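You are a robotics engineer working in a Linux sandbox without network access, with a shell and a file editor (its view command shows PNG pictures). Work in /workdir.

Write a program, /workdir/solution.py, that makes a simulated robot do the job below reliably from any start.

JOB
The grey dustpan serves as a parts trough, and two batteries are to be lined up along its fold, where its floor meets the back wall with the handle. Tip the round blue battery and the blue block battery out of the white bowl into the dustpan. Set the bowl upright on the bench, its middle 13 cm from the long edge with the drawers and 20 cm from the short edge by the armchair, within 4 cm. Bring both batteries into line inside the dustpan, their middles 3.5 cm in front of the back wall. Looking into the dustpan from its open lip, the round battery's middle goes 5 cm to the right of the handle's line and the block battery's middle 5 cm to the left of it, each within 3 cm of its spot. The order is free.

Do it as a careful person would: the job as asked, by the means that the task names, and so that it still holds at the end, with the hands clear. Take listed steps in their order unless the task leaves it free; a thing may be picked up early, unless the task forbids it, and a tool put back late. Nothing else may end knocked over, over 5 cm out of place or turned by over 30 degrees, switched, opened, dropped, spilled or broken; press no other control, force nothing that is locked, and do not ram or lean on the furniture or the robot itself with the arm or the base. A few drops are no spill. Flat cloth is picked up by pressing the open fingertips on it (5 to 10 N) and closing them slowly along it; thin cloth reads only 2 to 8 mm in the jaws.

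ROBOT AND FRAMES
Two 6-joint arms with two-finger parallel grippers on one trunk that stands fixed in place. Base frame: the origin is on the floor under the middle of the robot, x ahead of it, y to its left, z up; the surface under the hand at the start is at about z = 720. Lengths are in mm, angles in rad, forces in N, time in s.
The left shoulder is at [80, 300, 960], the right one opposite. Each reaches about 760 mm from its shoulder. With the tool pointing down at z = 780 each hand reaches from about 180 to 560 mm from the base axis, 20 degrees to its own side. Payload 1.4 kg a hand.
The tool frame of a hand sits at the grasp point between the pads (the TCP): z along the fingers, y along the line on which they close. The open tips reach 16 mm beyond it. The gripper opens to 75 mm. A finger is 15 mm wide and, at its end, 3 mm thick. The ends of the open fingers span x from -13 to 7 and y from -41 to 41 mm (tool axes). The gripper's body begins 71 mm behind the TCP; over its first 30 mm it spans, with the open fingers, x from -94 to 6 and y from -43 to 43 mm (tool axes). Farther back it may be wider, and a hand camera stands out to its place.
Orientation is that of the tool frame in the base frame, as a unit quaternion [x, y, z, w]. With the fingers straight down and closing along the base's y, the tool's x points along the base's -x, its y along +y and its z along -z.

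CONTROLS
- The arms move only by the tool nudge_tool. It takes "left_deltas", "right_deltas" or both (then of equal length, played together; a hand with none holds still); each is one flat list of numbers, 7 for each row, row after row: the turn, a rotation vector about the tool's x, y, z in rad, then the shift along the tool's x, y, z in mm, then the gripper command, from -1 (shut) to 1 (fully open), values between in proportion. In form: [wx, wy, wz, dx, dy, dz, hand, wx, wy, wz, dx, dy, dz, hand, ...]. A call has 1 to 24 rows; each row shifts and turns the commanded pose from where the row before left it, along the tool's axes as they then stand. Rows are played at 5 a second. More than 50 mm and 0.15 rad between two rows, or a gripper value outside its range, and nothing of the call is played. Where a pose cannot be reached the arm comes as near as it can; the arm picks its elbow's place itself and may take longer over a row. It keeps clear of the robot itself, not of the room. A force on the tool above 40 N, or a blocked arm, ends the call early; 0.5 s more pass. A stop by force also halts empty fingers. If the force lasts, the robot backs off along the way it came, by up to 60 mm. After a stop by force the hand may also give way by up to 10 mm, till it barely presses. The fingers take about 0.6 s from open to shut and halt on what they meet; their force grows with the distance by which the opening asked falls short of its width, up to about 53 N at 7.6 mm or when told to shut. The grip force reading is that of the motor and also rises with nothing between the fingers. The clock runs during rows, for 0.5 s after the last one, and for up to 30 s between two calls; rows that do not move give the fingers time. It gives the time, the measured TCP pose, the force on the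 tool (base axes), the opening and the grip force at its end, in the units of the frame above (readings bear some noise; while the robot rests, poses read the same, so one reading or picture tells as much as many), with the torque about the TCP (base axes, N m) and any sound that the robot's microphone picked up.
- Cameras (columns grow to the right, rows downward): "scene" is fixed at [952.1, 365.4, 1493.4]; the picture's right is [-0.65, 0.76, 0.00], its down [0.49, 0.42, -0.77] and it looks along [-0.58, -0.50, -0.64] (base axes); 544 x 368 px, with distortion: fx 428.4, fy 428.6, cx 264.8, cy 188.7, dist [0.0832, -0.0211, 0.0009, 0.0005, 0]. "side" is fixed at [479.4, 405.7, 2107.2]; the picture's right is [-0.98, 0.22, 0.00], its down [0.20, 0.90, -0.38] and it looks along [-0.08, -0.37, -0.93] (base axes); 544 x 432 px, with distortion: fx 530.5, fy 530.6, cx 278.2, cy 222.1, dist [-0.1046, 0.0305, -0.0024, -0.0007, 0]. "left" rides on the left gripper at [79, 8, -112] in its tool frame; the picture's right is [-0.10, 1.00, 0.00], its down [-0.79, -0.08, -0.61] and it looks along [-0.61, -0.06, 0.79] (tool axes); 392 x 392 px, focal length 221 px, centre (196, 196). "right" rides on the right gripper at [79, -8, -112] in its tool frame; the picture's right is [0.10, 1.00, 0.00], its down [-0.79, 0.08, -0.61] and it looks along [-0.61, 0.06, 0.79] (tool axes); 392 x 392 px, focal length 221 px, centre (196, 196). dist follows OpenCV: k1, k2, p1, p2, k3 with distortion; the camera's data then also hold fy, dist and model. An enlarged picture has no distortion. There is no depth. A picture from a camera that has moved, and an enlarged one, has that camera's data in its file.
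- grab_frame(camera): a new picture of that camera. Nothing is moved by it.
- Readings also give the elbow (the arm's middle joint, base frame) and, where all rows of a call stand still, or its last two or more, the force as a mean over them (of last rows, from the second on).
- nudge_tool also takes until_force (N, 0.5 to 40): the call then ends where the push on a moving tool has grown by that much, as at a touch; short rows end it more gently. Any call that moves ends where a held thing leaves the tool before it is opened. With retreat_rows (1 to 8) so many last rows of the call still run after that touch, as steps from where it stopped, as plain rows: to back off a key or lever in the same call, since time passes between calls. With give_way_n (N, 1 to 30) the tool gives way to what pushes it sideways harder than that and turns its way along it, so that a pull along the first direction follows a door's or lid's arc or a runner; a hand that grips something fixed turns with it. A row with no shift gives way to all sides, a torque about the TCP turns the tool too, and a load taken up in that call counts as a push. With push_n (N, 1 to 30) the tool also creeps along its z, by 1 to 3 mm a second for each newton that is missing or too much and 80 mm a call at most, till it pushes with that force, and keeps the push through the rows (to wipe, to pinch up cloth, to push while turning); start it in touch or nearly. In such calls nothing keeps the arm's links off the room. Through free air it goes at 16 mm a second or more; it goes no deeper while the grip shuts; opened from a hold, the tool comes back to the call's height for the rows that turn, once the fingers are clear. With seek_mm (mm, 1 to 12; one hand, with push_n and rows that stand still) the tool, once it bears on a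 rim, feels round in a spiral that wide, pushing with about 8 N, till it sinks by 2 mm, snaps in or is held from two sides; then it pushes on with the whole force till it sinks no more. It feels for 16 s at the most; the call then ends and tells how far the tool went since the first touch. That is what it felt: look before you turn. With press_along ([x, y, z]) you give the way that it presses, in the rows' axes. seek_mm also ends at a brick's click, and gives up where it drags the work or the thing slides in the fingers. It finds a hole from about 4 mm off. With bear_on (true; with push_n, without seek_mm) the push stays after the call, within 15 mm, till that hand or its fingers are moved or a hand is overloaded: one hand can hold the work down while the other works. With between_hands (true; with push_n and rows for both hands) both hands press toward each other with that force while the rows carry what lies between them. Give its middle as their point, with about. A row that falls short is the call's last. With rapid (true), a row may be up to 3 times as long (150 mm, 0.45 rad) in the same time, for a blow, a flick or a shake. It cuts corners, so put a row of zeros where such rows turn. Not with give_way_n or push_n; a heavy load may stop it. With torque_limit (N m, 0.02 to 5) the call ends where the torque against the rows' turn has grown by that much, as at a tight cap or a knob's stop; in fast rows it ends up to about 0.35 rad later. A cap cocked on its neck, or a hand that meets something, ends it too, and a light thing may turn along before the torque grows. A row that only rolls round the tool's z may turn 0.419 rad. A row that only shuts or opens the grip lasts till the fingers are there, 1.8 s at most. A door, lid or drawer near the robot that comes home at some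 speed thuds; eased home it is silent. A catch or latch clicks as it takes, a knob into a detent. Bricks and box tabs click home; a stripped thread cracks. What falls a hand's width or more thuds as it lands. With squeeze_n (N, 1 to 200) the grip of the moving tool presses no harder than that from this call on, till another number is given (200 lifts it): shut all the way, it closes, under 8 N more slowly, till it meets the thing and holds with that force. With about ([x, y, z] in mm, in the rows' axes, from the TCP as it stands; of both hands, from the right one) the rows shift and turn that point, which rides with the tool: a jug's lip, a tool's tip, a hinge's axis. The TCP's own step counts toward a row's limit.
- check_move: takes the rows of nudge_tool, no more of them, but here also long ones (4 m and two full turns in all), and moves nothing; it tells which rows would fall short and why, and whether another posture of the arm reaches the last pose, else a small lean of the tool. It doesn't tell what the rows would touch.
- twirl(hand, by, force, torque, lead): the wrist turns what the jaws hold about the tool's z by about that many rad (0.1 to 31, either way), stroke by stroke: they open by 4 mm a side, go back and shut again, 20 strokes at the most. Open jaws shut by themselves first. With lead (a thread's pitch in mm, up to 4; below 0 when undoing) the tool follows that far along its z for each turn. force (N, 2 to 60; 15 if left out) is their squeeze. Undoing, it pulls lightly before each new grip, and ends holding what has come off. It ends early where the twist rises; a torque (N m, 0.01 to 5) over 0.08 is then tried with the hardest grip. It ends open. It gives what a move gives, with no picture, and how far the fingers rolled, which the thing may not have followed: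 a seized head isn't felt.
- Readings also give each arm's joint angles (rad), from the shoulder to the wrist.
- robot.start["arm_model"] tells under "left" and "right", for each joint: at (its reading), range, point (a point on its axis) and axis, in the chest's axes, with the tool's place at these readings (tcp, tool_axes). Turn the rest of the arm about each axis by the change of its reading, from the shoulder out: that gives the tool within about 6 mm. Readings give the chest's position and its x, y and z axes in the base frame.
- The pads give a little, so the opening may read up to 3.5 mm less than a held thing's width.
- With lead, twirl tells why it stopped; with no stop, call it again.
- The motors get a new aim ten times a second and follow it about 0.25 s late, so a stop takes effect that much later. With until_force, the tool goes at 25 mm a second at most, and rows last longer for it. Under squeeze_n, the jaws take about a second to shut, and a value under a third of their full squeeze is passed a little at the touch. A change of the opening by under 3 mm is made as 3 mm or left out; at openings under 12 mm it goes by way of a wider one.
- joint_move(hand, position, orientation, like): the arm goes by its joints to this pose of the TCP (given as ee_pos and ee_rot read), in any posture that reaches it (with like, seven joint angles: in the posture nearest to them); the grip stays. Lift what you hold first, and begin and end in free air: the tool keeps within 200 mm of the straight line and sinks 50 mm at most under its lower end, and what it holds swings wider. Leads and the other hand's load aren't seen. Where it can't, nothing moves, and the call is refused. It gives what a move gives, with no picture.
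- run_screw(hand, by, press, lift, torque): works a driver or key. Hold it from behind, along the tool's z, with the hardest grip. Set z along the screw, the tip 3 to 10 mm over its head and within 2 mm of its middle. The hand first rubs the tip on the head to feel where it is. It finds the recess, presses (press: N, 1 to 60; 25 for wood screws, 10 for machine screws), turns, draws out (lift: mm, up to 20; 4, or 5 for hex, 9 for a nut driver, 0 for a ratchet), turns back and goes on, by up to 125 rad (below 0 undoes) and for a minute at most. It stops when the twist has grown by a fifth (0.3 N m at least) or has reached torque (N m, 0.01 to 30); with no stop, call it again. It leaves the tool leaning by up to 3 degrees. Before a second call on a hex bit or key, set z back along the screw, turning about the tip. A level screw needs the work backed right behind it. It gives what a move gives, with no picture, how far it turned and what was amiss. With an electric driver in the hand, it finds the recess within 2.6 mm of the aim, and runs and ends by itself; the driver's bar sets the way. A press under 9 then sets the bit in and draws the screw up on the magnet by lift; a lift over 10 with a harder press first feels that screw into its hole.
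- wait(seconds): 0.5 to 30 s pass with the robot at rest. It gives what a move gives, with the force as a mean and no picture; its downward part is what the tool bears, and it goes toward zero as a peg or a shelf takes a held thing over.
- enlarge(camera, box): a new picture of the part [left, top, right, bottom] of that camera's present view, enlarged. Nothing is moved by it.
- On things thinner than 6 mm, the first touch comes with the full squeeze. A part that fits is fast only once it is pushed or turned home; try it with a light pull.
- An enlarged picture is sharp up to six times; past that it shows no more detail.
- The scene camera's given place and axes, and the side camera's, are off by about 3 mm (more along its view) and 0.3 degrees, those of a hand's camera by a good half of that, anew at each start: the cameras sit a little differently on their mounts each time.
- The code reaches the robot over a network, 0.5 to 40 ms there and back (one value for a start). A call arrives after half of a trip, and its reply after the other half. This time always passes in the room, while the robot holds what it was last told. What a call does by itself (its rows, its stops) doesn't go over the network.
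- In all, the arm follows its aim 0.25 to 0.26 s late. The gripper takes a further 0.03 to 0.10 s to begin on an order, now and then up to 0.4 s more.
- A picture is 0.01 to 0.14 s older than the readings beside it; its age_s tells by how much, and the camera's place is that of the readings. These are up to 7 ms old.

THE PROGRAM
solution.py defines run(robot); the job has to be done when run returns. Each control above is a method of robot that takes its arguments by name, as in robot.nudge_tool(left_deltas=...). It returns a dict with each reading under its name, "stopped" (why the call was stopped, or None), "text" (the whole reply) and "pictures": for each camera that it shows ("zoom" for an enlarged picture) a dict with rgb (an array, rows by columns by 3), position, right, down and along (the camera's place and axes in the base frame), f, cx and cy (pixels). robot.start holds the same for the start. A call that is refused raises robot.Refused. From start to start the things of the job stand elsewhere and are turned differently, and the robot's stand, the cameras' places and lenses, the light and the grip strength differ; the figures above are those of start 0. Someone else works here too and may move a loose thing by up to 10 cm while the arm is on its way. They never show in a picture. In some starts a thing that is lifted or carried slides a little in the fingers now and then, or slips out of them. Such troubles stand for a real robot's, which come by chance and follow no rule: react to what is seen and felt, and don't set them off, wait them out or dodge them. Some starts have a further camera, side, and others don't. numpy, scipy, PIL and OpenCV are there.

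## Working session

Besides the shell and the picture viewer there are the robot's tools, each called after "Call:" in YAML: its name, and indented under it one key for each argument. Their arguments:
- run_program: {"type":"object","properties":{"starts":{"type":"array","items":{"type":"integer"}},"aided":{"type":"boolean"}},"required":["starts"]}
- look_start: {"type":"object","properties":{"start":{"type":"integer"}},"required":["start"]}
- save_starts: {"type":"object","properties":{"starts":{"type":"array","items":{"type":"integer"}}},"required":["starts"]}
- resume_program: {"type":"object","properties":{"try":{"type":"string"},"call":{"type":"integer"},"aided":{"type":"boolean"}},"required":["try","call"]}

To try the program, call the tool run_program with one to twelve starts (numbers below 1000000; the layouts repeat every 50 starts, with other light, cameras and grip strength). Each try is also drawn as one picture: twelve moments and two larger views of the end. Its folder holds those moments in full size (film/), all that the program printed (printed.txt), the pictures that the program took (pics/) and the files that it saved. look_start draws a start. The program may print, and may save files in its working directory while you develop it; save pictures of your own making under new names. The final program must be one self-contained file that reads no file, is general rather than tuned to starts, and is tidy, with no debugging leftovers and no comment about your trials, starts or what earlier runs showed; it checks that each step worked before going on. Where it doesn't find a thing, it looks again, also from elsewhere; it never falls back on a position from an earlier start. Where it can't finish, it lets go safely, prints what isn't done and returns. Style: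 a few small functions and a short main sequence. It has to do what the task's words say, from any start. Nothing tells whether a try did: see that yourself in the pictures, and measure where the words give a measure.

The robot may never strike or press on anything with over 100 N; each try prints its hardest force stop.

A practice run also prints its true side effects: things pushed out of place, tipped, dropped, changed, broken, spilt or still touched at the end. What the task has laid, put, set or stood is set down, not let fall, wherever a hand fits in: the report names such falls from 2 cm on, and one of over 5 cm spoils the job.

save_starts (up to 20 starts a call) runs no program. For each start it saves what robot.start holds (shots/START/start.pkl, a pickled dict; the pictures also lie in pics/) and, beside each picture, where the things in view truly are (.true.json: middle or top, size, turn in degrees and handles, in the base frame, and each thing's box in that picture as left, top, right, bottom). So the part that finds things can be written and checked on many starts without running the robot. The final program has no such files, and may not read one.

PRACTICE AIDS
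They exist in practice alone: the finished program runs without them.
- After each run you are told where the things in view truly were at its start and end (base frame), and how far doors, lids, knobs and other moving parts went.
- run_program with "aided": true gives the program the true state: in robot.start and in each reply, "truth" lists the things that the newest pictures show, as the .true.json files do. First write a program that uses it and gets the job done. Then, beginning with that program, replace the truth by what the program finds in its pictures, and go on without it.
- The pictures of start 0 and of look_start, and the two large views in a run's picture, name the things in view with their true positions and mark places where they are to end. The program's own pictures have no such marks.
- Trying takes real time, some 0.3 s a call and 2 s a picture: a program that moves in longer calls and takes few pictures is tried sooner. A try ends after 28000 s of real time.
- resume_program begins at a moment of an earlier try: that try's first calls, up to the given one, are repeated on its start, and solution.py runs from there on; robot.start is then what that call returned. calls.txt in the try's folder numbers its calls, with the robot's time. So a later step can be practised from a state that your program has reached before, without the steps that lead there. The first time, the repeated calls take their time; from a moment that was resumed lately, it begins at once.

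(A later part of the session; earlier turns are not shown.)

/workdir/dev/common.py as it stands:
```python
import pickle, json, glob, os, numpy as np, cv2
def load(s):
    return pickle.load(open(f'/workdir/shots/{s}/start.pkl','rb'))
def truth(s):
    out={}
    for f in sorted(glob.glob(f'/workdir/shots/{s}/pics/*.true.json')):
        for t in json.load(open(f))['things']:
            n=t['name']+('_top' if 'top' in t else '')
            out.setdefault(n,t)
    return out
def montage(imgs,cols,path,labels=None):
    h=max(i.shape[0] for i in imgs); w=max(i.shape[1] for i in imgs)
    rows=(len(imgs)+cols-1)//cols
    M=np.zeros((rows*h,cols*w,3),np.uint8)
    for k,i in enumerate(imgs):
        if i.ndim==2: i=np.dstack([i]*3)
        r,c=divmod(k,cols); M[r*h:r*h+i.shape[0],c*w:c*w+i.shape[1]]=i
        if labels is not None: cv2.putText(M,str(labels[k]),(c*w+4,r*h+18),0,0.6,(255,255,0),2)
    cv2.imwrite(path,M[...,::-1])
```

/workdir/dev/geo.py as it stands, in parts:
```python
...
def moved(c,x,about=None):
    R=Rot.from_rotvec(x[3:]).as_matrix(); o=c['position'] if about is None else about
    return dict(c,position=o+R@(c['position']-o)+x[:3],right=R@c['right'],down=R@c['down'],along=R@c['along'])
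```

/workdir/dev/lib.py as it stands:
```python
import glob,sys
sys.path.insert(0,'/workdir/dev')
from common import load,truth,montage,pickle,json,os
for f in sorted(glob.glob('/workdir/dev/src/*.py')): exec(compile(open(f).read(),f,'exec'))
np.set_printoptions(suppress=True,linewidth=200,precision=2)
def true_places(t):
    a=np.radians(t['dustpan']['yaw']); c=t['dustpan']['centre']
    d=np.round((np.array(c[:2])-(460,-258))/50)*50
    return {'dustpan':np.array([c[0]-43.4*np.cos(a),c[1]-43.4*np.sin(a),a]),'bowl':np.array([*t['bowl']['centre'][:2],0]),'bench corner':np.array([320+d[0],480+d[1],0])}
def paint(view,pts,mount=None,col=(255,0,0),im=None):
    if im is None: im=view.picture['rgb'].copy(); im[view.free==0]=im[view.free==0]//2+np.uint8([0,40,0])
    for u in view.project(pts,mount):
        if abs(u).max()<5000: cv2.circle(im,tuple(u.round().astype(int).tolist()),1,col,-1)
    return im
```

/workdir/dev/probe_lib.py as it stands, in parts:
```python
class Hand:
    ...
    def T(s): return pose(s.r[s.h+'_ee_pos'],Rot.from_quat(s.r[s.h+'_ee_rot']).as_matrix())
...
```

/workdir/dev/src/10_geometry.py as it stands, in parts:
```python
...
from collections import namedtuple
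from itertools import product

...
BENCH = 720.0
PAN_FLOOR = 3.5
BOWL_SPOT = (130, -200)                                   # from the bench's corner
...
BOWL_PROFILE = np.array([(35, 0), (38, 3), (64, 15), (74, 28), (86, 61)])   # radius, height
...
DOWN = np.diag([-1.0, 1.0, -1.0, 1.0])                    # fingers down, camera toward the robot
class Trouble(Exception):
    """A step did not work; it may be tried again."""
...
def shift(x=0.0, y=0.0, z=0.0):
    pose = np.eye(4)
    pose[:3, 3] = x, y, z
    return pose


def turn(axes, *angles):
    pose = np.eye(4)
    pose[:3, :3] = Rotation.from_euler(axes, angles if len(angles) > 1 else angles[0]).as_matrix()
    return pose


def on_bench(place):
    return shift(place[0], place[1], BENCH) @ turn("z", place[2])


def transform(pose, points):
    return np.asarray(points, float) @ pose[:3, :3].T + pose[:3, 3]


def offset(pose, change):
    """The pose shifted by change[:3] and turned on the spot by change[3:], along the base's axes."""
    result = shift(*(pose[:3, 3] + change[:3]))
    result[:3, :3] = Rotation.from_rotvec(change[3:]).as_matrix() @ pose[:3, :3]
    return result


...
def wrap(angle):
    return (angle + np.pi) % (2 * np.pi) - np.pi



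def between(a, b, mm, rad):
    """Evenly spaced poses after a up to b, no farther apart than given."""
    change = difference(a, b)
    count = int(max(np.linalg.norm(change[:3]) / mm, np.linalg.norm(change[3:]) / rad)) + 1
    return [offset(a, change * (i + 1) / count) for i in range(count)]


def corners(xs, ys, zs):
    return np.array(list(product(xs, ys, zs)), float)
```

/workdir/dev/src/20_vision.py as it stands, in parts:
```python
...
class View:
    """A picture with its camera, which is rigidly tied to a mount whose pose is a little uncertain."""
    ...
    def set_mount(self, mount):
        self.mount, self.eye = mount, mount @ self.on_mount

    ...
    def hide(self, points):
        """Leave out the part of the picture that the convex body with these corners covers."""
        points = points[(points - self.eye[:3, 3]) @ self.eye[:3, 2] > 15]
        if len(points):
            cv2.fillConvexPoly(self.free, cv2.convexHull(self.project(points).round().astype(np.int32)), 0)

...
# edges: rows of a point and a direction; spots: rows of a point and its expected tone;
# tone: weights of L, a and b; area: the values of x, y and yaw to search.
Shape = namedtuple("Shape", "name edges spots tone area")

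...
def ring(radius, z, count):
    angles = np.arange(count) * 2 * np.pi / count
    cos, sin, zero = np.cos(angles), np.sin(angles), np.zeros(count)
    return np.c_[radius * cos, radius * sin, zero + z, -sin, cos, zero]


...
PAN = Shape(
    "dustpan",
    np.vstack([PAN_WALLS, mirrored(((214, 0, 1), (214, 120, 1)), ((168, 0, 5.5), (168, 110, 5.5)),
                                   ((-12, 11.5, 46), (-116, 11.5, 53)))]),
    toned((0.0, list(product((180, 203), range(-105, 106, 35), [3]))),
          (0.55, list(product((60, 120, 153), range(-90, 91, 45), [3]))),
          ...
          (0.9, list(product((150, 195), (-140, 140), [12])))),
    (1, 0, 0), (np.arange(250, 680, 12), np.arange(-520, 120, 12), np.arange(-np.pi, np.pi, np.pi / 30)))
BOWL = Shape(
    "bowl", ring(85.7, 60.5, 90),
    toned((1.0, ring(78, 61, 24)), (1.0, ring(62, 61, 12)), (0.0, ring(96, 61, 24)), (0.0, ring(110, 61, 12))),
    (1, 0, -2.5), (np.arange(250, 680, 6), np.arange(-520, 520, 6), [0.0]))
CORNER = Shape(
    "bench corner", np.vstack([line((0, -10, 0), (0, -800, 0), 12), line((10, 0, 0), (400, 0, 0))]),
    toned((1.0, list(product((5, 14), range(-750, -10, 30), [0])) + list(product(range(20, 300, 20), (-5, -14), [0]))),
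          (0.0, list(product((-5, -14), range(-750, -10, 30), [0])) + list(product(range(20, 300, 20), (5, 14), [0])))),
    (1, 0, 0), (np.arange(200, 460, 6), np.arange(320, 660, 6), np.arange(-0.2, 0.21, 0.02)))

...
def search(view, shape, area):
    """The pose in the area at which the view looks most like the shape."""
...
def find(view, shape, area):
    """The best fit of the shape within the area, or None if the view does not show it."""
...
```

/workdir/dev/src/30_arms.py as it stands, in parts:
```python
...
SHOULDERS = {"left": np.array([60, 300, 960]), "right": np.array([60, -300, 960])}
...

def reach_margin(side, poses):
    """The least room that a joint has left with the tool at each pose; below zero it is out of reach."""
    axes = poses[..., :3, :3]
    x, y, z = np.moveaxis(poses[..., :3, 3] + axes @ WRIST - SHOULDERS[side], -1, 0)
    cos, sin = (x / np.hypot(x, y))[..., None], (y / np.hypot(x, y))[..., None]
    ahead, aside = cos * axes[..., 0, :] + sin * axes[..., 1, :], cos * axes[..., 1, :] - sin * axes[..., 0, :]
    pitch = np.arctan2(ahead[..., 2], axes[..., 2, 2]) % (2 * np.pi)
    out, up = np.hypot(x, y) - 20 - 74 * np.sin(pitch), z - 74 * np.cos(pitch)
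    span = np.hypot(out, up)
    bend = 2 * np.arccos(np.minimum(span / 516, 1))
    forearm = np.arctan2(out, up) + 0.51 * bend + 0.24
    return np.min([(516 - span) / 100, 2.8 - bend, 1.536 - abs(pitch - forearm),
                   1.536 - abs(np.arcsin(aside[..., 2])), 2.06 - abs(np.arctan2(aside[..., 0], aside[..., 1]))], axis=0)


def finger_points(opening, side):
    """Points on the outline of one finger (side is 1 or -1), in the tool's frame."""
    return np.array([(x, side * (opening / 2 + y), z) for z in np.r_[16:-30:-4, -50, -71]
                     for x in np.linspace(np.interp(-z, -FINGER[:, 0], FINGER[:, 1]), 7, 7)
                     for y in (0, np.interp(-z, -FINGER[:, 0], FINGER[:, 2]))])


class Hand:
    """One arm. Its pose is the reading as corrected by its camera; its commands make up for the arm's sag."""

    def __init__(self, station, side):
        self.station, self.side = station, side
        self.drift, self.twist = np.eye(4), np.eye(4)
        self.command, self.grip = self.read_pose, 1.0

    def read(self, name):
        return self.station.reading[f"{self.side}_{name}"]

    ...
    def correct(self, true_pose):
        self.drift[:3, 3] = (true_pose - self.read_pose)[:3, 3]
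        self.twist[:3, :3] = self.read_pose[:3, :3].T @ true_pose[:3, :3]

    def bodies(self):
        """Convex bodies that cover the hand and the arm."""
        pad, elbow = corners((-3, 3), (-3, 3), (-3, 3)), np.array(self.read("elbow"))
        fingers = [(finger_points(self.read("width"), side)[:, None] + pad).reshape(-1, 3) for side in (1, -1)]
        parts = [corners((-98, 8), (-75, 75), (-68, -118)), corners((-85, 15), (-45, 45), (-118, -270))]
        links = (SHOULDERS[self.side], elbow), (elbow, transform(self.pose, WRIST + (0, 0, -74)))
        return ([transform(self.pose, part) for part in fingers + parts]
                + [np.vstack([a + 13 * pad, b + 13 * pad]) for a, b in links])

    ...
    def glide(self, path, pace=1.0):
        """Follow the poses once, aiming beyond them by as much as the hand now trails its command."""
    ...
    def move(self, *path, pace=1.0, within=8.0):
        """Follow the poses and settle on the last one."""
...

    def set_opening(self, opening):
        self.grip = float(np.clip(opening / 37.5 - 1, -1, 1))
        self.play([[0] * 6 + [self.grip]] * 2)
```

View /workdir/dev/a.png

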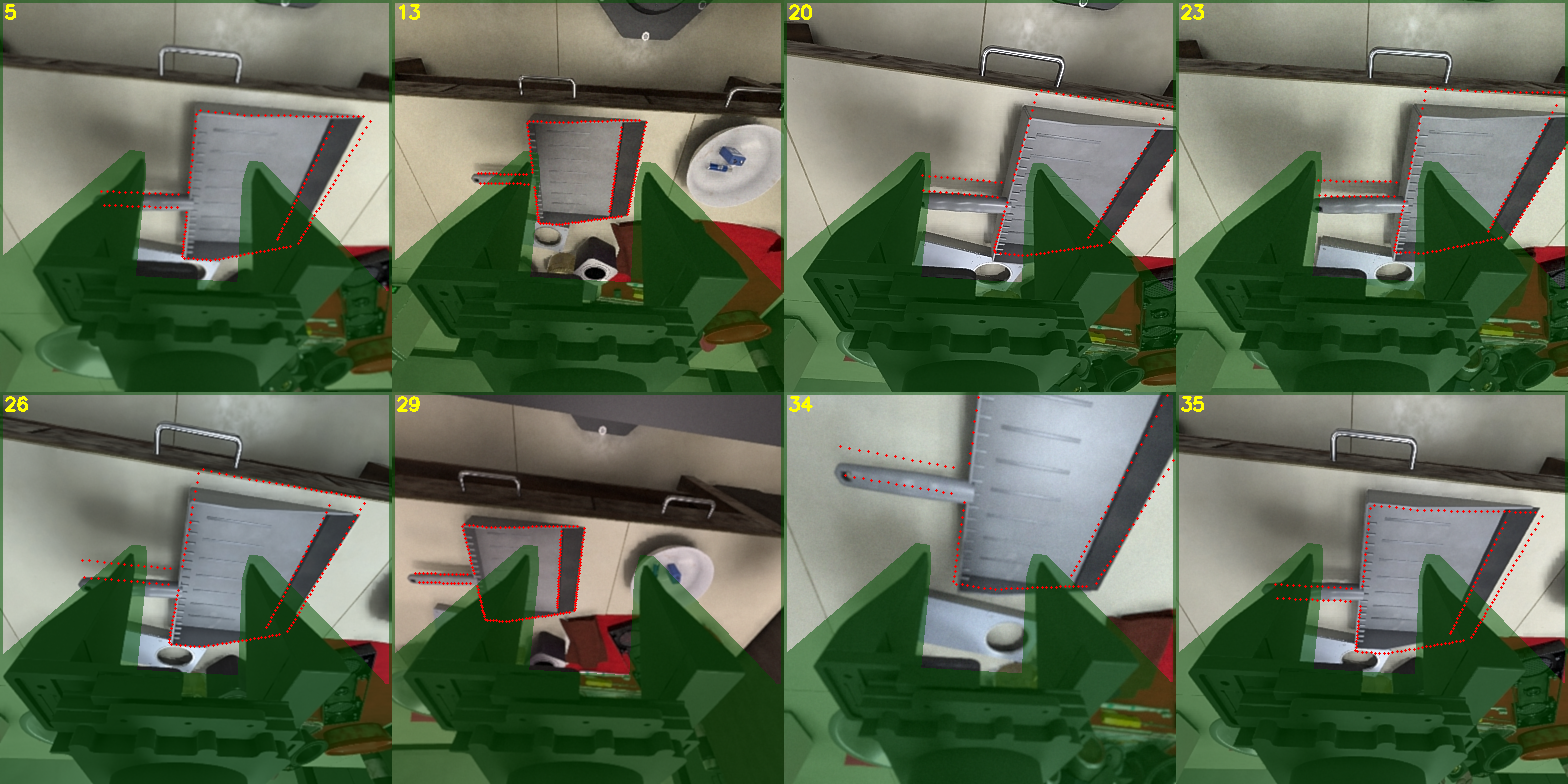

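```bash
cd /workdir/dev; python3 - <<'E'
s=open('src/30_arms.py').read()
s=s.replace('''def finger_points(''','''def leaned(side, pose, pivot):
    """The pose, leaned toward the shoulder about the pivot by as little as brings it well within reach."""
    away = np.cross(pivot - SHOULDERS[side], (0, 0, 1))
    options = np.array([shift(*pivot) @ offset(np.eye(4), np.r_[0, 0, 0, angle * away / np.linalg.norm(away)])
                        @ shift(*-pivot) @ pose for angle in np.arange(0, 0.9, 0.1)])
    return options[np.minimum(reach_margin(side, options), 0.25).argmax()]


def finger_points(''')
s=s.replace('''corners((-85, 15), (-45, 45), (-118, -270))]''','''corners((-85, 40), (-45, 45), (-118, -270))]''')
s=s.replace('''    def set_opening''','''    def travel(self, goal, within=15.0):
        """Go to the pose above everything on the bench, unwinding the wrist on the way if need be."""
        start, end = (leaned(self.side, pose, pose[:3, 3]) for pose in
                      (shift(z=max(TRAVEL_HEIGHT - pose[2, 3], 0)) @ pose for pose in (self.pose, goal)))
        middle = (start + end)[:3, 3] / 2
        direct = reach_margin(self.side, np.array(between(start, end, 30, 0.1))).min() > 0.05
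        unwound = [] if direct else [leaned(self.side, shift(*middle) @ DOWN, middle)]
        self.glide([start, *unwound, end] if goal[2, 3] < TRAVEL_HEIGHT else [start, *unwound, goal])
        self.move(goal, within=within)

    def park(self):
        self.travel(shift(*SHOULDERS[self.side] + (220, 0, 50)) @ DOWN, within=40)

    def set_opening''')
s=s.replace('''WRIST = ''','''TRAVEL_HEIGHT = BENCH + 140
WRIST = ''')
open('src/30_arms.py','w').write(s)
E
cat > src/40_station.py <<'E'


# ---------------------------------------------------------------- looking

VANTAGES = {"left": ((400, 300), (400, 100), (450, 380)), "right": ((450, -280), (450, -60), (450, -480))}


def lookout(side, target, heading=0.0, distance=300):
    """A pose from which the hand's camera sees the target clear of the fingers."""
    in_tool = np.array([79 - 0.19 * distance, 0, 0.98 * distance - 112])
    return leaned(side, shift(*target) @ turn("z", heading) @ DOWN @ shift(*-in_tool), np.asarray(target, float))


def surroundings(pose, shape):
    """The area into which the thing may have been moved."""
    steps, yaws = np.arange(-128, 129, 8), shape.area[2]
    return pose[0, 3] + steps, pose[1, 3] + steps, [yaw for yaw in yaws if abs(wrap(yaw - heading_of(pose))) < 0.5] or yaws


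class Station:
    """The robot, its last reading and the poses at which it last saw things."""

    def __init__(self, robot):
        self.robot, self.reading, self.known = robot, robot.start, {}
        self.hands = {side: Hand(self, side) for side in SHOULDERS}
        self.fixed_cameras = [camera for camera in robot.start["pictures"] if camera not in self.hands]

    def look(self, camera, box=None):
        self.reading = self.robot.enlarge(camera=camera, box=box) if box else self.robot.grab_frame(camera=camera)
        picture, hand = self.reading["pictures"]["zoom" if box else camera], self.hands.get(camera)
        view = View(picture, hand.read_pose, doubt=(4, 0.04)) if hand else View(picture)
        if hand:
            view.set_mount(hand.pose)
        for body in self.hands["left"].bodies() + self.hands["right"].bodies():
            view.hide(body)
        return view

    def spot(self, shape, camera):
        """Look for the shape with one camera and return the view that shows it, or None."""
        view, last = self.look(camera), self.known.get(shape.name)
        found = find(view, shape, shape.area if last is None else surroundings(last, shape))
        if not found:
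            return None
        self.known[shape.name] = found.pose
        view.set_mount(found.mount)
        if camera in self.hands:
            self.hands[camera].correct(found.mount)
        return view

    def seek(self, shape, hand):
        """Search the whole bench for the shape, from one place after another."""
        self.known.pop(shape.name, None)
        cameras = [hand.side] if shape is CORNER else self.fixed_cameras + [hand.side]
        for x, y in VANTAGES[hand.side]:
            if any(self.spot(shape, camera) for camera in cameras[:-1]):
                return
            hand.travel(lookout(hand.side, (x, y, BENCH), distance=420))
            if self.spot(shape, hand.side):
                return
        raise Trouble(f"the {shape.name} is nowhere to be seen")

    def inspect(self, shape, hand):
        """Bring the hand's camera over the thing and return the view in which it was found."""
        for attempt in range(4):
            if shape.name not in self.known:
                self.seek(shape, hand)
            aimed, (x, y, z, distance) = self.known[shape.name], shape.focus
            heading = heading_of(aimed) if shape is PAN else 0.0
            hand.travel(lookout(hand.side, transform(aimed, (x, y, z)), heading, distance + 25 * attempt))
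            view = self.spot(shape, hand.side)
            if not view:
                del self.known[shape.name]
            elif apart(aimed, self.known[shape.name]) < 40:
                return view
        raise Trouble(f"the {shape.name} cannot be made out from above")
E
cat > src/50_bowl.py <<'E'


# ---------------------------------------------------------------- obstacles

def pan_boxes(pan):
    """Boxes that cover the dustpan's walls and handle, each as its frame and two opposite corners."""
    sides = [((start, y - 2, 0), (end, y + 2, top))
             for start, end, top in ((-4, 90, 49), (90, 130, 37), (130, 170, 26), (170, 205, 15)) for y in (-121, 121)]
    return [(pan, *box) for box in [((-4, -123, 0), (11, 123, 49)), ((-130, -12, 0), (4, 12, 64))] + sides]


def gaps(points, boxes):
    """How far each point lies beside and above each box."""
    beside, above = [], []
    for frame, low, high in boxes:
        local = transform(np.linalg.inv(frame), points)
        beside.append(np.linalg.norm(np.maximum(np.maximum(low - local, local - high), 0)[:, :2], axis=1))
        above.append(local[:, 2] - high[2])
    return np.array(beside), np.array(above)


def clearance(points, boxes):
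    return np.maximum(*gaps(points, boxes)).min()


def raised(poses, points, boxes, room):
    """The poses of a carried thing, each at the height where it just has room over the bench and the boxes."""
    heights = []
    for pose in poses:
        body = transform(pose, points)
        beside, above = gaps(body, boxes)
        heights.append(pose[2, 3] + room - above[beside < room].min(initial=body[:, 2].min() - BENCH - PAN_FLOOR))
    return np.array([shift(z=max(heights[max(i - 1, 0):i + 2]) - pose[2, 3]) @ pose for i, pose in enumerate(poses)])


# ---------------------------------------------------------------- the bowl

BOWL_POINTS = np.vstack([ring(radius, z, 24)[:, :3] for radius, z in [(15, 0), *BOWL_PROFILE]])
RIM = shift(85, 0, 61) @ turn("y", np.radians(20))        # on the rim, with z up along the wall
RIM_GRIPS = {way: RIM @ shift(z=-24) @ turn("z", -way * np.pi / 2) @ DOWN @ turn("y", -0.47) for way in (1, -1)}
SPINS = [turn("z", angle) for angle in np.arange(-np.pi, np.pi, np.pi / 12)]
Route = namedtuple("Route", "grip start poses margin")


def backed_off(bowl, grip, distance):
    """The hand's pose when drawn back from its grip along the bowl's wall."""
    return bowl @ RIM @ shift(z=distance) @ np.linalg.inv(RIM) @ grip


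def best_route(hand, options, boxes):
    """Of the options, each a grip and the bowl's stops, the one that leaves the arm the most room."""
    routes = []
    for grip, stops in options:
        ends = [backed_off(stop, grip, d) for stop in (stops[0], stops[-1]) for d in (0, 60) if stop[2, 2] > 0.99]
        fingers = np.vstack([transform(end, finger_points(40, side)) for end in ends for side in (1, -1)])
        if reach_margin(hand.side, np.array(ends)).min() > 0 and clearance(fingers, boxes) > 8:
            poses = raised([stops[0]] + [pose for a, b in zip(stops, stops[1:]) for pose in between(a, b, 25, 0.12)],
                           BOWL_POINTS, boxes, room=16)
            margins = np.minimum(reach_margin(hand.side, np.vstack([poses @ grip, ends])), 0.6)
            routes.append(Route(grip, stops[0], poses, 0.8 * margins.min() + 0.2 * margins.mean()))
    return max(routes, key=lambda route: route.margin, default=None)


def tipped(pan, tilt, spin, back=0):
    """The bowl tipped toward the back wall, its lowest rim over the middle of the dustpan."""
    tilted = turn("y", -np.radians(tilt))
    return pan @ shift(100 + back - transform(tilted, (-86, 0, 61))[0]) @ tilted @ turn("z", spin)


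def pouring_route(station, hand):
    bowl, pan = station.known["bowl"], station.known["dustpan"]
    options = [(grip, [bowl @ spin, tipped(pan, 25, way * late), tipped(pan, 60, -0.17 * way), tipped(pan, 100, -0.17 * way)])
               for way, grip in RIM_GRIPS.items() for spin in SPINS for late in (-0.17, 0.3, 0.8)]
    return best_route(hand, options, pan_boxes(pan))


def carrying_route(station, hand, place):
    bowl = station.known["bowl"]
    options = [(grip, [bowl @ spin, place @ spin @ turn("z", extra)])
               for grip in RIM_GRIPS.values() for spin in SPINS for extra in (0, -0.5, 0.5)]
    return best_route(hand, options, pan_boxes(station.known["dustpan"]))


def grip_bowl(station, hand, plan):
    """Take the bowl by its rim where the plan wants it, and return the route."""
    route = plan()
    if not route or route.margin < 0.1:
        raise Trouble(f"the {hand.side} arm cannot carry the bowl there")
    hand.set_opening(40)
    hand.travel(backed_off(route.start, route.grip, 70), within=6)
    if not station.spot(BOWL, hand.side) or apart(route.start, station.known["bowl"]) > 25:
        raise Trouble("the bowl is no longer where it was")
    bowl = shift(*(station.known["bowl"] - route.start)[:3, 3]) @ route.start
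    hand.move(backed_off(bowl, route.grip, 45), within=5)
    hand.move(bowl @ route.grip, pace=0.5, within=5)
    hand.set_opening(0)
    if not 1.5 < hand.read("width") < 12:
        let_go_of_bowl(hand, route.grip)
        raise Trouble("the fingers missed the rim")
    return route


def carry_bowl(hand, poses, grip):
    hand.move(poses[0] @ grip, pace=0.4, within=5)
    for first in range(1, len(poses), 3):
        hand.glide(poses[first:first + 3] @ grip, pace=0.6)


def let_go_of_bowl(hand, grip):
    bowl = hand.pose @ np.linalg.inv(grip)
    hand.set_opening(40)
    hand.move(backed_off(bowl, grip, 65), pace=0.6, within=20)


def set_bowl_down(station, hand, route):
    carry_bowl(hand, route.poses, route.grip)
    place = shift(z=BENCH - route.poses[-1][2, 3]) @ route.poses[-1]
    hand.move(shift(z=8) @ place @ route.grip, pace=0.4, within=6)
    hand.glide([shift(z=-14) @ place @ route.grip], pace=0.2)
    station.known["bowl"] = shift(*place[:3, 3])
    let_go_of_bowl(hand, route.grip)


def handover_place(station):
    """A free place in line with the bowl's spot, as near the right arm as the dustpan allows."""
    boxes = pan_boxes(station.known["dustpan"]) + [(station.known["dustpan"], (0, -123, 0), (215, 123, 6))]
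    x = transform(station.known["bench corner"], (*BOWL_SPOT, 0))[0]
    return next(on_bench((x, y, 0)) for y in range(20, 1000, 10) if clearance(np.array([[x, y, BENCH]]), boxes) > 105)


def move_bowl(station, hand, place):
    route = grip_bowl(station, hand, lambda: carrying_route(station, hand, place))
    set_bowl_down(station, hand, route)


def pour(station, hand):
    route = grip_bowl(station, hand, lambda: pouring_route(station, hand))
    carry_bowl(hand, route.poses, route.grip)
    station.reading = station.robot.wait(seconds=1)
    pan, end = station.known["dustpan"], route.poses[-1]
    drawn = shift(*45 * pan[:3, 0]) @ end
    heap = (pan, (0, -120, 0), (110, 120, 30))
    options = [(route.grip, [end, drawn, handover_place(station) @ spin]) for spin in SPINS]
    set_bowl_down(station, hand, best_route(hand, options, pan_boxes(pan)))
E
python3 - <<'E'
s=open('/workdir/dev/src/10_geometry.py').read()
s+='''

def heading_of(pose):
    return np.arctan2(pose[1, 0], pose[0, 0])


def apart(a, b):
    return np.linalg.norm((a - b)[:2, 3])
'''
open('/workdir/dev/src/10_geometry.py','w').write(s)
s=open('/workdir/dev/src/20_vision.py').read()
s=s.replace('''area: the values of x, y and yaw to search.
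Shape = namedtuple("Shape", "name edges spots tone area")''','''area: the values of x, y and yaw to search;
# focus: the point to aim a hand's camera at, and from how far.
Shape = namedtuple("Shape", "name edges spots tone area focus")''')
s=s.replace("np.arange(-np.pi, np.pi, np.pi / 30)))","np.arange(-np.pi, np.pi, np.pi / 30)),\n    (55, 0, 0, 300))")
s=s.replace("np.arange(-520, 520, 6), [0.0]))","np.arange(-520, 520, 6), [0.0]), (0, 0, 61, 290))")
s=s.replace("np.arange(-0.2, 0.21, 0.02)))","np.arange(-0.2, 0.21, 0.02)),\n    (85, -170, 0, 400))")
open('/workdir/dev/src/20_vision.py','w').write(s)
E
cat > t8.py <<'E'
from lib import *
import time
class R: pass
t0=time.time()
for s in range(40):
    d=load(s); T=true_places(truth(s)); r=R(); r.start=d; st=Station(r); st.known={k:on_bench(v) for k,v in T.items()}
    H=st.hands['right']; L=st.hands['left']
    rt=pouring_route(st,H); ho=handover_place(st); o=''
    if rt:
        m=reach_margin('right',rt.poses@rt.grip); way=1 if rt.grip is RIM_GRIPS[1] else -1
        pan,end=st.known['dustpan'],rt.poses[-1]; drawn = shift(*45 * pan[:3, 0]) @ end
        back=best_route(H,[(rt.grip,[end,drawn,ho@sp]) for sp in SPINS],pan_boxes(pan))
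        o='way %2d spin %4.0f m %.2f min %.2f@%d/%d zmax %.0f| back %.2f %.2f %4.0f'%(way,np.degrees(heading_of(rt.start)),rt.margin,m.min(),m.argmin(),len(m),max(p[2,3] for p in rt.poses if p[2,2]>.9)-720,back.margin,reach_margin('right',back.poses@back.grip).min(),np.degrees(heading_of(back.poses[-1])))
    st.known['bowl']=ho; c=carrying_route(st,L,st.known['bench corner']@shift(*BOWL_SPOT))
    print(s,T['bowl'][:2],T['dustpan'].round(1),o,'| ho',ho[:2,3],'left %.2f'%c.margin,1 if c.grip is RIM_GRIPS[1] else -1,np.degrees([heading_of(c.start),heading_of(c.poses[-1])]).round())
print(time.time()-t0)
E
python3 t8.py
```

```text
0 [449.  84.] [ 460.  -301.4    1.6] way  1 spin -150 m 0.35 min 0.29@32/33 zmax 39| back 0.34 0.29  135 | ho [450.  20.] left 0.60 1 [60. 60.]
1 [362.  48.] [ 410.  -351.4    1.6] way  1 spin -150 m 0.28 min 0.20@32/33 zmax 39| back 0.27 0.20  135 | ho [400.  20.] left 0.60 1 [45. 45.]
2 [423.  91.] [ 460.  -301.4    1.6] way  1 spin -150 m 0.35 min 0.29@32/33 zmax 39| back 0.34 0.29  135 | ho [450.  20.] left 0.60 1 [60. 60.]
3 [426. 110.] [ 460.  -301.4    1.6] way  1 spin -150 m 0.35 min 0.29@32/33 zmax 39| back 0.34 0.29  135 | ho [450.  20.] left 0.60 1 [60. 60.]
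4 [449.  80.] [ 460.  -301.4    1.6] way  1 spin -150 m 0.35 min 0.29@32/33 zmax 39| back 0.34 0.29  135 | ho [450.  20.] left 0.60 1 [60. 60.]
5 [458. 116.] [ 510.  -301.4    1.6] way  1 spin -150 m 0.36 min 0.30@29/30 zmax 38| back 0.35 0.30  135 | ho [500.  20.] left 0.60 1 [75. 75.]
6 [457. 113.] [ 460.  -301.4    1.6] way  1 spin -150 m 0.35 min 0.29@32/33 zmax 39| back 0.34 0.29  135 | ho [450.  20.] left 0.60 1 [60. 60.]
7 [477. 109.] [ 428.5 -245.4    1.6] way  1 spin -150 m 0.41 min 0.36@31/32 zmax 39| back 0.41 0.36  150 | ho [400.  80.] left 0.60 1 [30. 59.]
8 [414. 183.] [ 410.  -251.4    1.6] way  1 spin -135 m 0.42 min 0.38@34/35 zmax 39| back 0.42 0.38  150 | ho [400.  70.] left 0.60 1 [30. 59.]
9 [502.  66.] [ 478.8 -238.8   -1.7] way -1 spin -120 m 0.27 min 0.19@37/38 zmax 90| back 0.26 0.19  -45 | ho [450.  20.] left 0.60 1 [60. 60.]
10 [459. 116.] [ 460.  -301.4    1.6] way  1 spin -150 m 0.35 min 0.29@32/33 zmax 39| back 0.34 0.29  135 | ho [450.  20.] left 0.60 1 [60. 60.]
11 [395.  69.] [ 460.  -351.4    1.6] way  1 spin -150 m 0.29 min 0.22@32/33 zmax 39| back 0.28 0.22  135 | ho [450.  20.] left 0.60 1 [60. 60.]
12 [456.  46.] [ 510.  -301.4    1.6] way  1 spin -150 m 0.36 min 0.30@29/30 zmax 38| back 0.35 0.30  135 | ho [500.  20.] left 0.60 1 [75. 75.]
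13 [402.  80.] [ 460.  -301.4    1.6] way  1 spin -150 m 0.35 min 0.29@32/33 zmax 39| back 0.34 0.29  135 | ho [450.  20.] left 0.60 1 [60. 60.]
14 [383.  53.] [ 410.  -351.4    1.6] way  1 spin -150 m 0.28 min 0.20@32/33 zmax 39| back 0.27 0.20  135 | ho [400.  20.] left 0.60 1 [45. 45.]
15 [422.  69.] [ 460.  -351.4    1.6] way  1 spin -150 m 0.29 min 0.22@32/33 zmax 39| back 0.28 0.22  135 | ho [450.  20.] left 0.60 1 [60. 60.]
16 [470. 108.] [ 510.  -251.4    1.6] way  1 spin -150 m 0.43 min 0.39@29/30 zmax 38| back 0.43 0.39  150 | ho [500.  70.] left 0.60 1 [60. 89.]
17 [399. 196.] [ 460.  -251.4    1.6] way  1 spin -135 m 0.43 min 0.38@34/35 zmax 39| back 0.42 0.38  150 | ho [450.  70.] left 0.60 1 [45. 74.]
18 [393. -13.] [ 460.  -351.4    1.6] way  1 spin -150 m 0.29 min 0.22@32/33 zmax 39| back 0.28 0.22  135 | ho [450.  20.] left 0.60 1 [60. 60.]
19 [452. 118.] [ 460.  -301.4    1.6] way  1 spin -150 m 0.35 min 0.29@32/33 zmax 39| back 0.34 0.29  135 | ho [450.  20.] left 0.60 1 [60. 60.]
20 [443.  87.] [ 510.  -251.4    1.6] way  1 spin -150 m 0.43 min 0.39@29/30 zmax 38| back 0.43 0.39  150 | ho [500.  70.] left 0.60 1 [60. 89.]
21 [464. 110.] [ 460.  -301.4    1.6] way  1 spin -150 m 0.35 min 0.29@32/33 zmax 39| back 0.34 0.29  135 | ho [450.  20.] left 0.60 1 [60. 60.]
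22 [422.  42.] [ 460.  -351.4    1.6] way  1 spin -150 m 0.29 min 0.22@32/33 zmax 39| back 0.28 0.22  135 | ho [450.  20.] left 0.60 1 [60. 60.]
23 [463. 175.] [ 510.  -251.4    1.6] way  1 spin -150 m 0.43 min 0.39@29/30 zmax 38| back 0.43 0.39  150 | ho [500.  70.] left 0.60 1 [60. 89.]
24 [390.  73.] [ 410.  -251.4    1.6] way  1 spin -150 m 0.42 min 0.38@32/33 zmax 39| back 0.42 0.38  150 | ho [400.  70.] left 0.60 1 [30. 59.]
25 [452. 111.] [ 460.  -301.4    1.6] way  1 spin -150 m 0.35 min 0.29@32/33 zmax 39| back 0.34 0.29  135 | ho [450.  20.] left 0.60 1 [60. 60.]
26 [479. 103.] [ 510.  -301.4    1.6] way  1 spin -150 m 0.36 min 0.30@29/30 zmax 38| back 0.35 0.30  135 | ho [500.  20.] left 0.60 1 [75. 75.]
27 [359. 100.] [ 410.  -301.4    1.6] way  1 spin -135 m 0.33 min 0.27@34/35 zmax 39| back 0.32 0.27  135 | ho [400.  20.] left 0.60 1 [45. 74.]
28 [365.  79.] [ 410.  -301.4    1.6] way  1 spin -150 m 0.33 min 0.27@32/33 zmax 39| back 0.32 0.27  135 | ho [400.  20.] left 0.60 1 [45. 74.]
29 [419. 105.] [ 460.  -301.4    1.6] way  1 spin -150 m 0.35 min 0.29@32/33 zmax 39| back 0.34 0.29  135 | ho [450.  20.] left 0.60 1 [60. 60.]
30 [463.  75.] [ 460.  -351.4    1.6] way  1 spin -150 m 0.29 min 0.22@32/33 zmax 39| back 0.28 0.22  135 | ho [450.  20.] left 0.60 1 [60. 60.]
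31 [456. 105.] [ 460.  -301.4    1.6] way  1 spin -150 m 0.35 min 0.29@32/33 zmax 39| back 0.34 0.29  135 | ho [450.  20.] left 0.60 1 [60. 60.]
32 [425. 194.] [429.8 -89.6  -1.6] way -1 spin -105 m -0.21 min -0.39@33/34 zmax 90| back -0.27 -0.39  -45 | ho [400. 150.] left 0.60 1 [45. 74.]
33 [448. 132.] [ 425.5 -115.6   -1.5] way -1 spin  -75 m 0.07 min -0.05@32/33 zmax 90| back 0.04 -0.05  -45 | ho [400. 120.] left 0.60 1 [45. 74.]
34 [354. 131.] [ 374.  -314.3    1.5] way  1 spin -135 m 0.33 min 0.27@34/35 zmax 39| back 0.33 0.27  120 | ho [350.  20.] left 0.60 1 [30. 59.]
35 [457.  74.] [ 510.  -301.4    1.6] way  1 spin -150 m 0.36 min 0.30@29/30 zmax 38| back 0.35 0.30  135 | ho [500.  20.] left 0.60 1 [75. 75.]
36 [427.  48.] [ 460.  -351.4    1.6] way  1 spin -150 m 0.29 min 0.22@32/33 zmax 39| back 0.28 0.22  135 | ho [450.  20.] left 0.60 1 [60. 60.]
37 [465.  99.] [ 430.8 -166.6   -1.6] way -1 spin -120 m 0.29 min 0.22@32/33 zmax 90| back 0.25 0.19  -45 | ho [400.  70.] left 0.60 1 [30. 59.]
38 [403. 118.] [ 460.  -301.4    1.6] way  1 spin -150 m 0.35 min 0.29@32/33 zmax 39| back 0.34 0.29  135 | ho [450.  20.] left 0.60 1 [60. 60.]
39 [396. 182.] [ 460.  -251.4    1.6] way  1 spin -135 m 0.43 min 0.38@34/35 zmax 39| back 0.42 0.38  150 | ho [450.  70.] left 0.60 1 [45. 74.]
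87.80172967910767
```

```bash
cd /workdir/dev; python3 - <<'E'
s=open('src/30_arms.py').read()
s=s.replace('''

def reach_margin''','''HAND_PARTS = [corners((-98, 8), (-75, 75), (-68, -118)), corners((-85, 40), (-45, 45), (-118, -270))]


def reach_margin''',1)
s=s.replace('''        parts = [corners((-98, 8), (-75, 75), (-68, -118)), corners((-85, 40), (-45, 45), (-118, -270))]
''','').replace("fingers + parts]","fingers + HAND_PARTS]")
s=s.replace('''class Hand:''','''@lru_cache
def hand_points(opening):
    return np.vstack([finger_points(opening, 1), finger_points(opening, -1), *HAND_PARTS])


class Hand:''')
open('src/30_arms.py','w').write(s)
s=open('src/10_geometry.py').read()
s=s.replace("from itertools","from functools import lru_cache\nfrom itertools")
open('src/10_geometry.py','w').write(s)
s=open('src/50_bowl.py').read()
a=s.index("def best_route"); b=s.index("def grip_bowl")
s=s[:a]+'''def best_route(station, hand, options):
    """Of the options, each a grip and the bowl's stops, the one that leaves the arm the most room, or None."""
    boxes, routes = pan_boxes(station.known["dustpan"]), []
    armchair = (station.known["bench corner"], (-100, -30, 0), (1000, 500, 1000))
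    for grip, stops in options:
        ends = np.array([backed_off(stop, grip, d) for stop in (stops[0], stops[-1]) for d in (0, 70) if stop[2, 2] > 0.99])
        if reach_margin(hand.side, np.vstack([ends, stops @ grip])).min() < 0.1:
            continue
        if clearance(np.vstack([transform(end, hand_points(40)) for end in ends]), boxes + [armchair]) < 8:
            continue
        poses = raised(stops[:1] + [pose for a, b in zip(stops, stops[1:]) for pose in between(a, b, 25, 0.12)],
                       BOWL_POINTS, boxes, room=16)
        margins = np.minimum(reach_margin(hand.side, np.vstack([ends, poses @ grip])), 0.35)
        if margins.min() > 0.1:
            routes.append(Route(grip, stops[0], poses, margins.min() + margins.mean() - ends[:, 0, 3].mean() / 3000))
    return max(routes, key=lambda route: route.merit, default=None)


def tipped(pan, tilt, spin, skew):
    """The bowl tipped toward the back wall, its lowest rim over the middle of the dustpan."""
    tilted = turn("y", -np.radians(tilt))
    return pan @ shift(100) @ turn("z", skew) @ shift(-transform(tilted, (-86, 0, 61))[0]) @ tilted @ turn("z", spin)


def pouring_route(station, hand):
    bowl, pan = station.known["bowl"], station.known["dustpan"]
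    for skews in ((0,), (-0.35, 0.35)):
        route = best_route(station, hand, [
            (grip, [bowl @ spin, tipped(pan, 25, way * late, skew), *(tipped(pan, t, -0.17 * way, skew) for t in (60, 100))])
            for (way, grip), spin, late, skew in product(RIM_GRIPS.items(), SPINS, (-0.17, 0.3, 0.8), skews)])
        if route:
            return route
    return None


def carrying_route(station, hand, place):
    return best_route(station, hand, [(grip, [station.known["bowl"] @ spin, place @ spin @ turn("z", extra)])
                                      for grip, spin, extra in product(RIM_GRIPS.values(), SPINS, (0, -0.5, 0.5))])


'''+s[b:]
s=s.replace("grip start poses margin","grip start poses merit")
open('src/50_bowl.py','w').write(s)
E
cat > t8.py <<'E'
from lib import *
import time
class R: pass
t0=time.time()
def desc(H,rt):
    if not rt: return '%-32s'%'None'
    m=reach_margin(H.side,rt.poses@rt.grip); way=1 if rt.grip is RIM_GRIPS[1] else -1
    return 'way %2d spin %4.0f %4.0f min %.2f'%(way,np.degrees(heading_of(rt.start)),np.degrees(heading_of(rt.poses[-1]@turn('y',np.pi/2)@turn('y',-np.pi/2))),m.min())
rng=np.random.default_rng(0)
for s in [1,5,9,23,32,33,34,37]+[-1]*16:
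    mv=s<0
    if mv: s=int(rng.choice([1,5,9,23,32,33,34,37,17,12]))
    d=load(s); T=true_places(truth(s)); r=R(); r.start=d; st=Station(r)
    if mv:
        a=rng.uniform(0,6.28); k=rng.choice(['bowl','dustpan']); T[k][:2]+=np.array([60*np.cos(a),100*np.sin(a)])
    st.known={k:on_bench(v) for k,v in T.items()}
    H=st.hands['right']; L=st.hands['left']
    o=desc(H,pouring_route(st,H))+' | L '+desc(L,pouring_route(st,L)); ho=handover_place(st)
    st.known['bowl']=ho; c=carrying_route(st,L,st.known['bench corner']@shift(*BOWL_SPOT))
    print('%2d'%s,T['bowl'][:2].round(),T['dustpan'].round(1),o,'| ho',ho[:2,3],desc(L,c))
print(time.time()-t0)
E
python3 t8.py
```

```text
 1 [362.  48.] [ 410.  -351.4    1.6] way  1 spin -180  -45 min 0.20 | L None                             | ho [400.  20.] way -1 spin -165 -136 min 0.46
 5 [458. 116.] [ 510.  -301.4    1.6] way  1 spin -180  -45 min 0.30 | L None                             | ho [500.  20.] way -1 spin -180 -180 min 0.43
 9 [502.  66.] [ 478.8 -238.8   -1.7] way -1 spin -135   40 min 0.19 | L None                             | ho [450.  20.] way -1 spin -180 -180 min 0.42
23 [463. 175.] [ 510.  -251.4    1.6] way  1 spin -180  -45 min 0.39 | L None                             | ho [500.  70.] way -1 spin  165 -166 min 0.62
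32 [425. 194.] [429.8 -89.6  -1.6] way -1 spin -120   64 min 0.19 | L None                             | ho [400. 150.] way -1 spin -150 -121 min 0.37
33 [448. 132.] [ 425.5 -115.6   -1.5] way -1 spin -135   67 min 0.22 | L None                             | ho [400. 120.] way -1 spin -150 -121 min 0.38
34 [354. 131.] [ 374.  -314.3    1.5] way  1 spin -180  -49 min 0.27 | L None                             | ho [350.  20.] way -1 spin -135 -106 min 0.51
37 [465.  99.] [ 430.8 -166.6   -1.6] way -1 spin -135   44 min 0.22 | L None                             | ho [400.  70.] way -1 spin -150 -121 min 0.43
17 [399. 196.] [ 452.6 -152.2    1.6] way  1 spin -180  -45 min 0.61 | L None                             | ho [450. 170.] way -1 spin  165 -166 min 0.44
23 [523. 185.] [ 510.  -251.4    1.6] way  1 spin -150  -45 min 0.36 | L None                             | ho [500.  70.] way -1 spin  165 -166 min 0.62
 5 [458. 116.] [ 561.1 -353.8    1.6] way  1 spin -180  -45 min 0.25 | L None                             | ho [500.  20.] way -1 spin -180 -180 min 0.43
33 [448. 132.] [ 417.6 -214.8   -1.5] way -1 spin -135   47 min 0.19 | L None                             | ho [400.  20.] way -1 spin -150 -121 min 0.38
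34 [354. 131.] [ 429.  -354.2    1.5] way  1 spin -180  -49 min 0.23 | L None                             | ho [350.  20.] way -1 spin -135 -106 min 0.51
 9 [502.  66.] [ 538.8 -237.    -1.7] way -1 spin -135   40 min 0.20 | L None                             | ho [450.  20.] way -1 spin -180 -180 min 0.42
23 [463. 175.] [ 568.7 -230.5    1.6] way  1 spin -180  -45 min 0.39 | L None                             | ho [500.  90.] way -1 spin  165 -166 min 0.62
37 [465.  99.] [457.8 -77.3  -1.6] way -1 spin -135   64 min 0.20 | L None                             | ho [400. 150.] way -1 spin -150 -121 min 0.42
 1 [362.  48.] [ 352.  -377.     1.6] way  1 spin -180  -45 min 0.20 | L None                             | ho [400.  20.] way -1 spin -165 -136 min 0.46
 1 [309.  95.] [ 410.  -351.4    1.6] way  1 spin -180  -45 min 0.20 | L None                             | ho [400.  20.] way -1 spin -165 -136 min 0.46
32 [468. 264.] [429.8 -89.6  -1.6] way -1 spin -105   64 min 0.12 | L None                             | ho [400. 150.] way -1 spin -150 -121 min 0.37
 1 [362.  48.] [ 373.8 -431.1    1.6] way  1 spin -180  -45 min 0.19 | L None                             | ho [400.  20.] way -1 spin -165 -136 min 0.46
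 9 [502.  66.] [ 434.2 -171.9   -1.7] way -1 spin  -90   60 min 0.22 | L None                             | ho [450.  70.] way -1 spin -180 -180 min 0.42
32 [425. 194.] [ 489.3 -101.9   -1.6] way -1 spin -120   64 min 0.23 | L None                             | ho [400. 100.] way -1 spin -150 -121 min 0.38
23 [463. 175.] [ 474.8 -332.3    1.6] way  1 spin -180  -45 min 0.24 | L None                             | ho [500.  20.] way -1 spin  165 -166 min 0.62
17 [399. 196.] [ 414.1 -187.     1.6] way  1 spin -180  -45 min 0.54 | L None                             | ho [450. 140.] way -1 spin  165 -166 min 0.49
13.697809219360352
```

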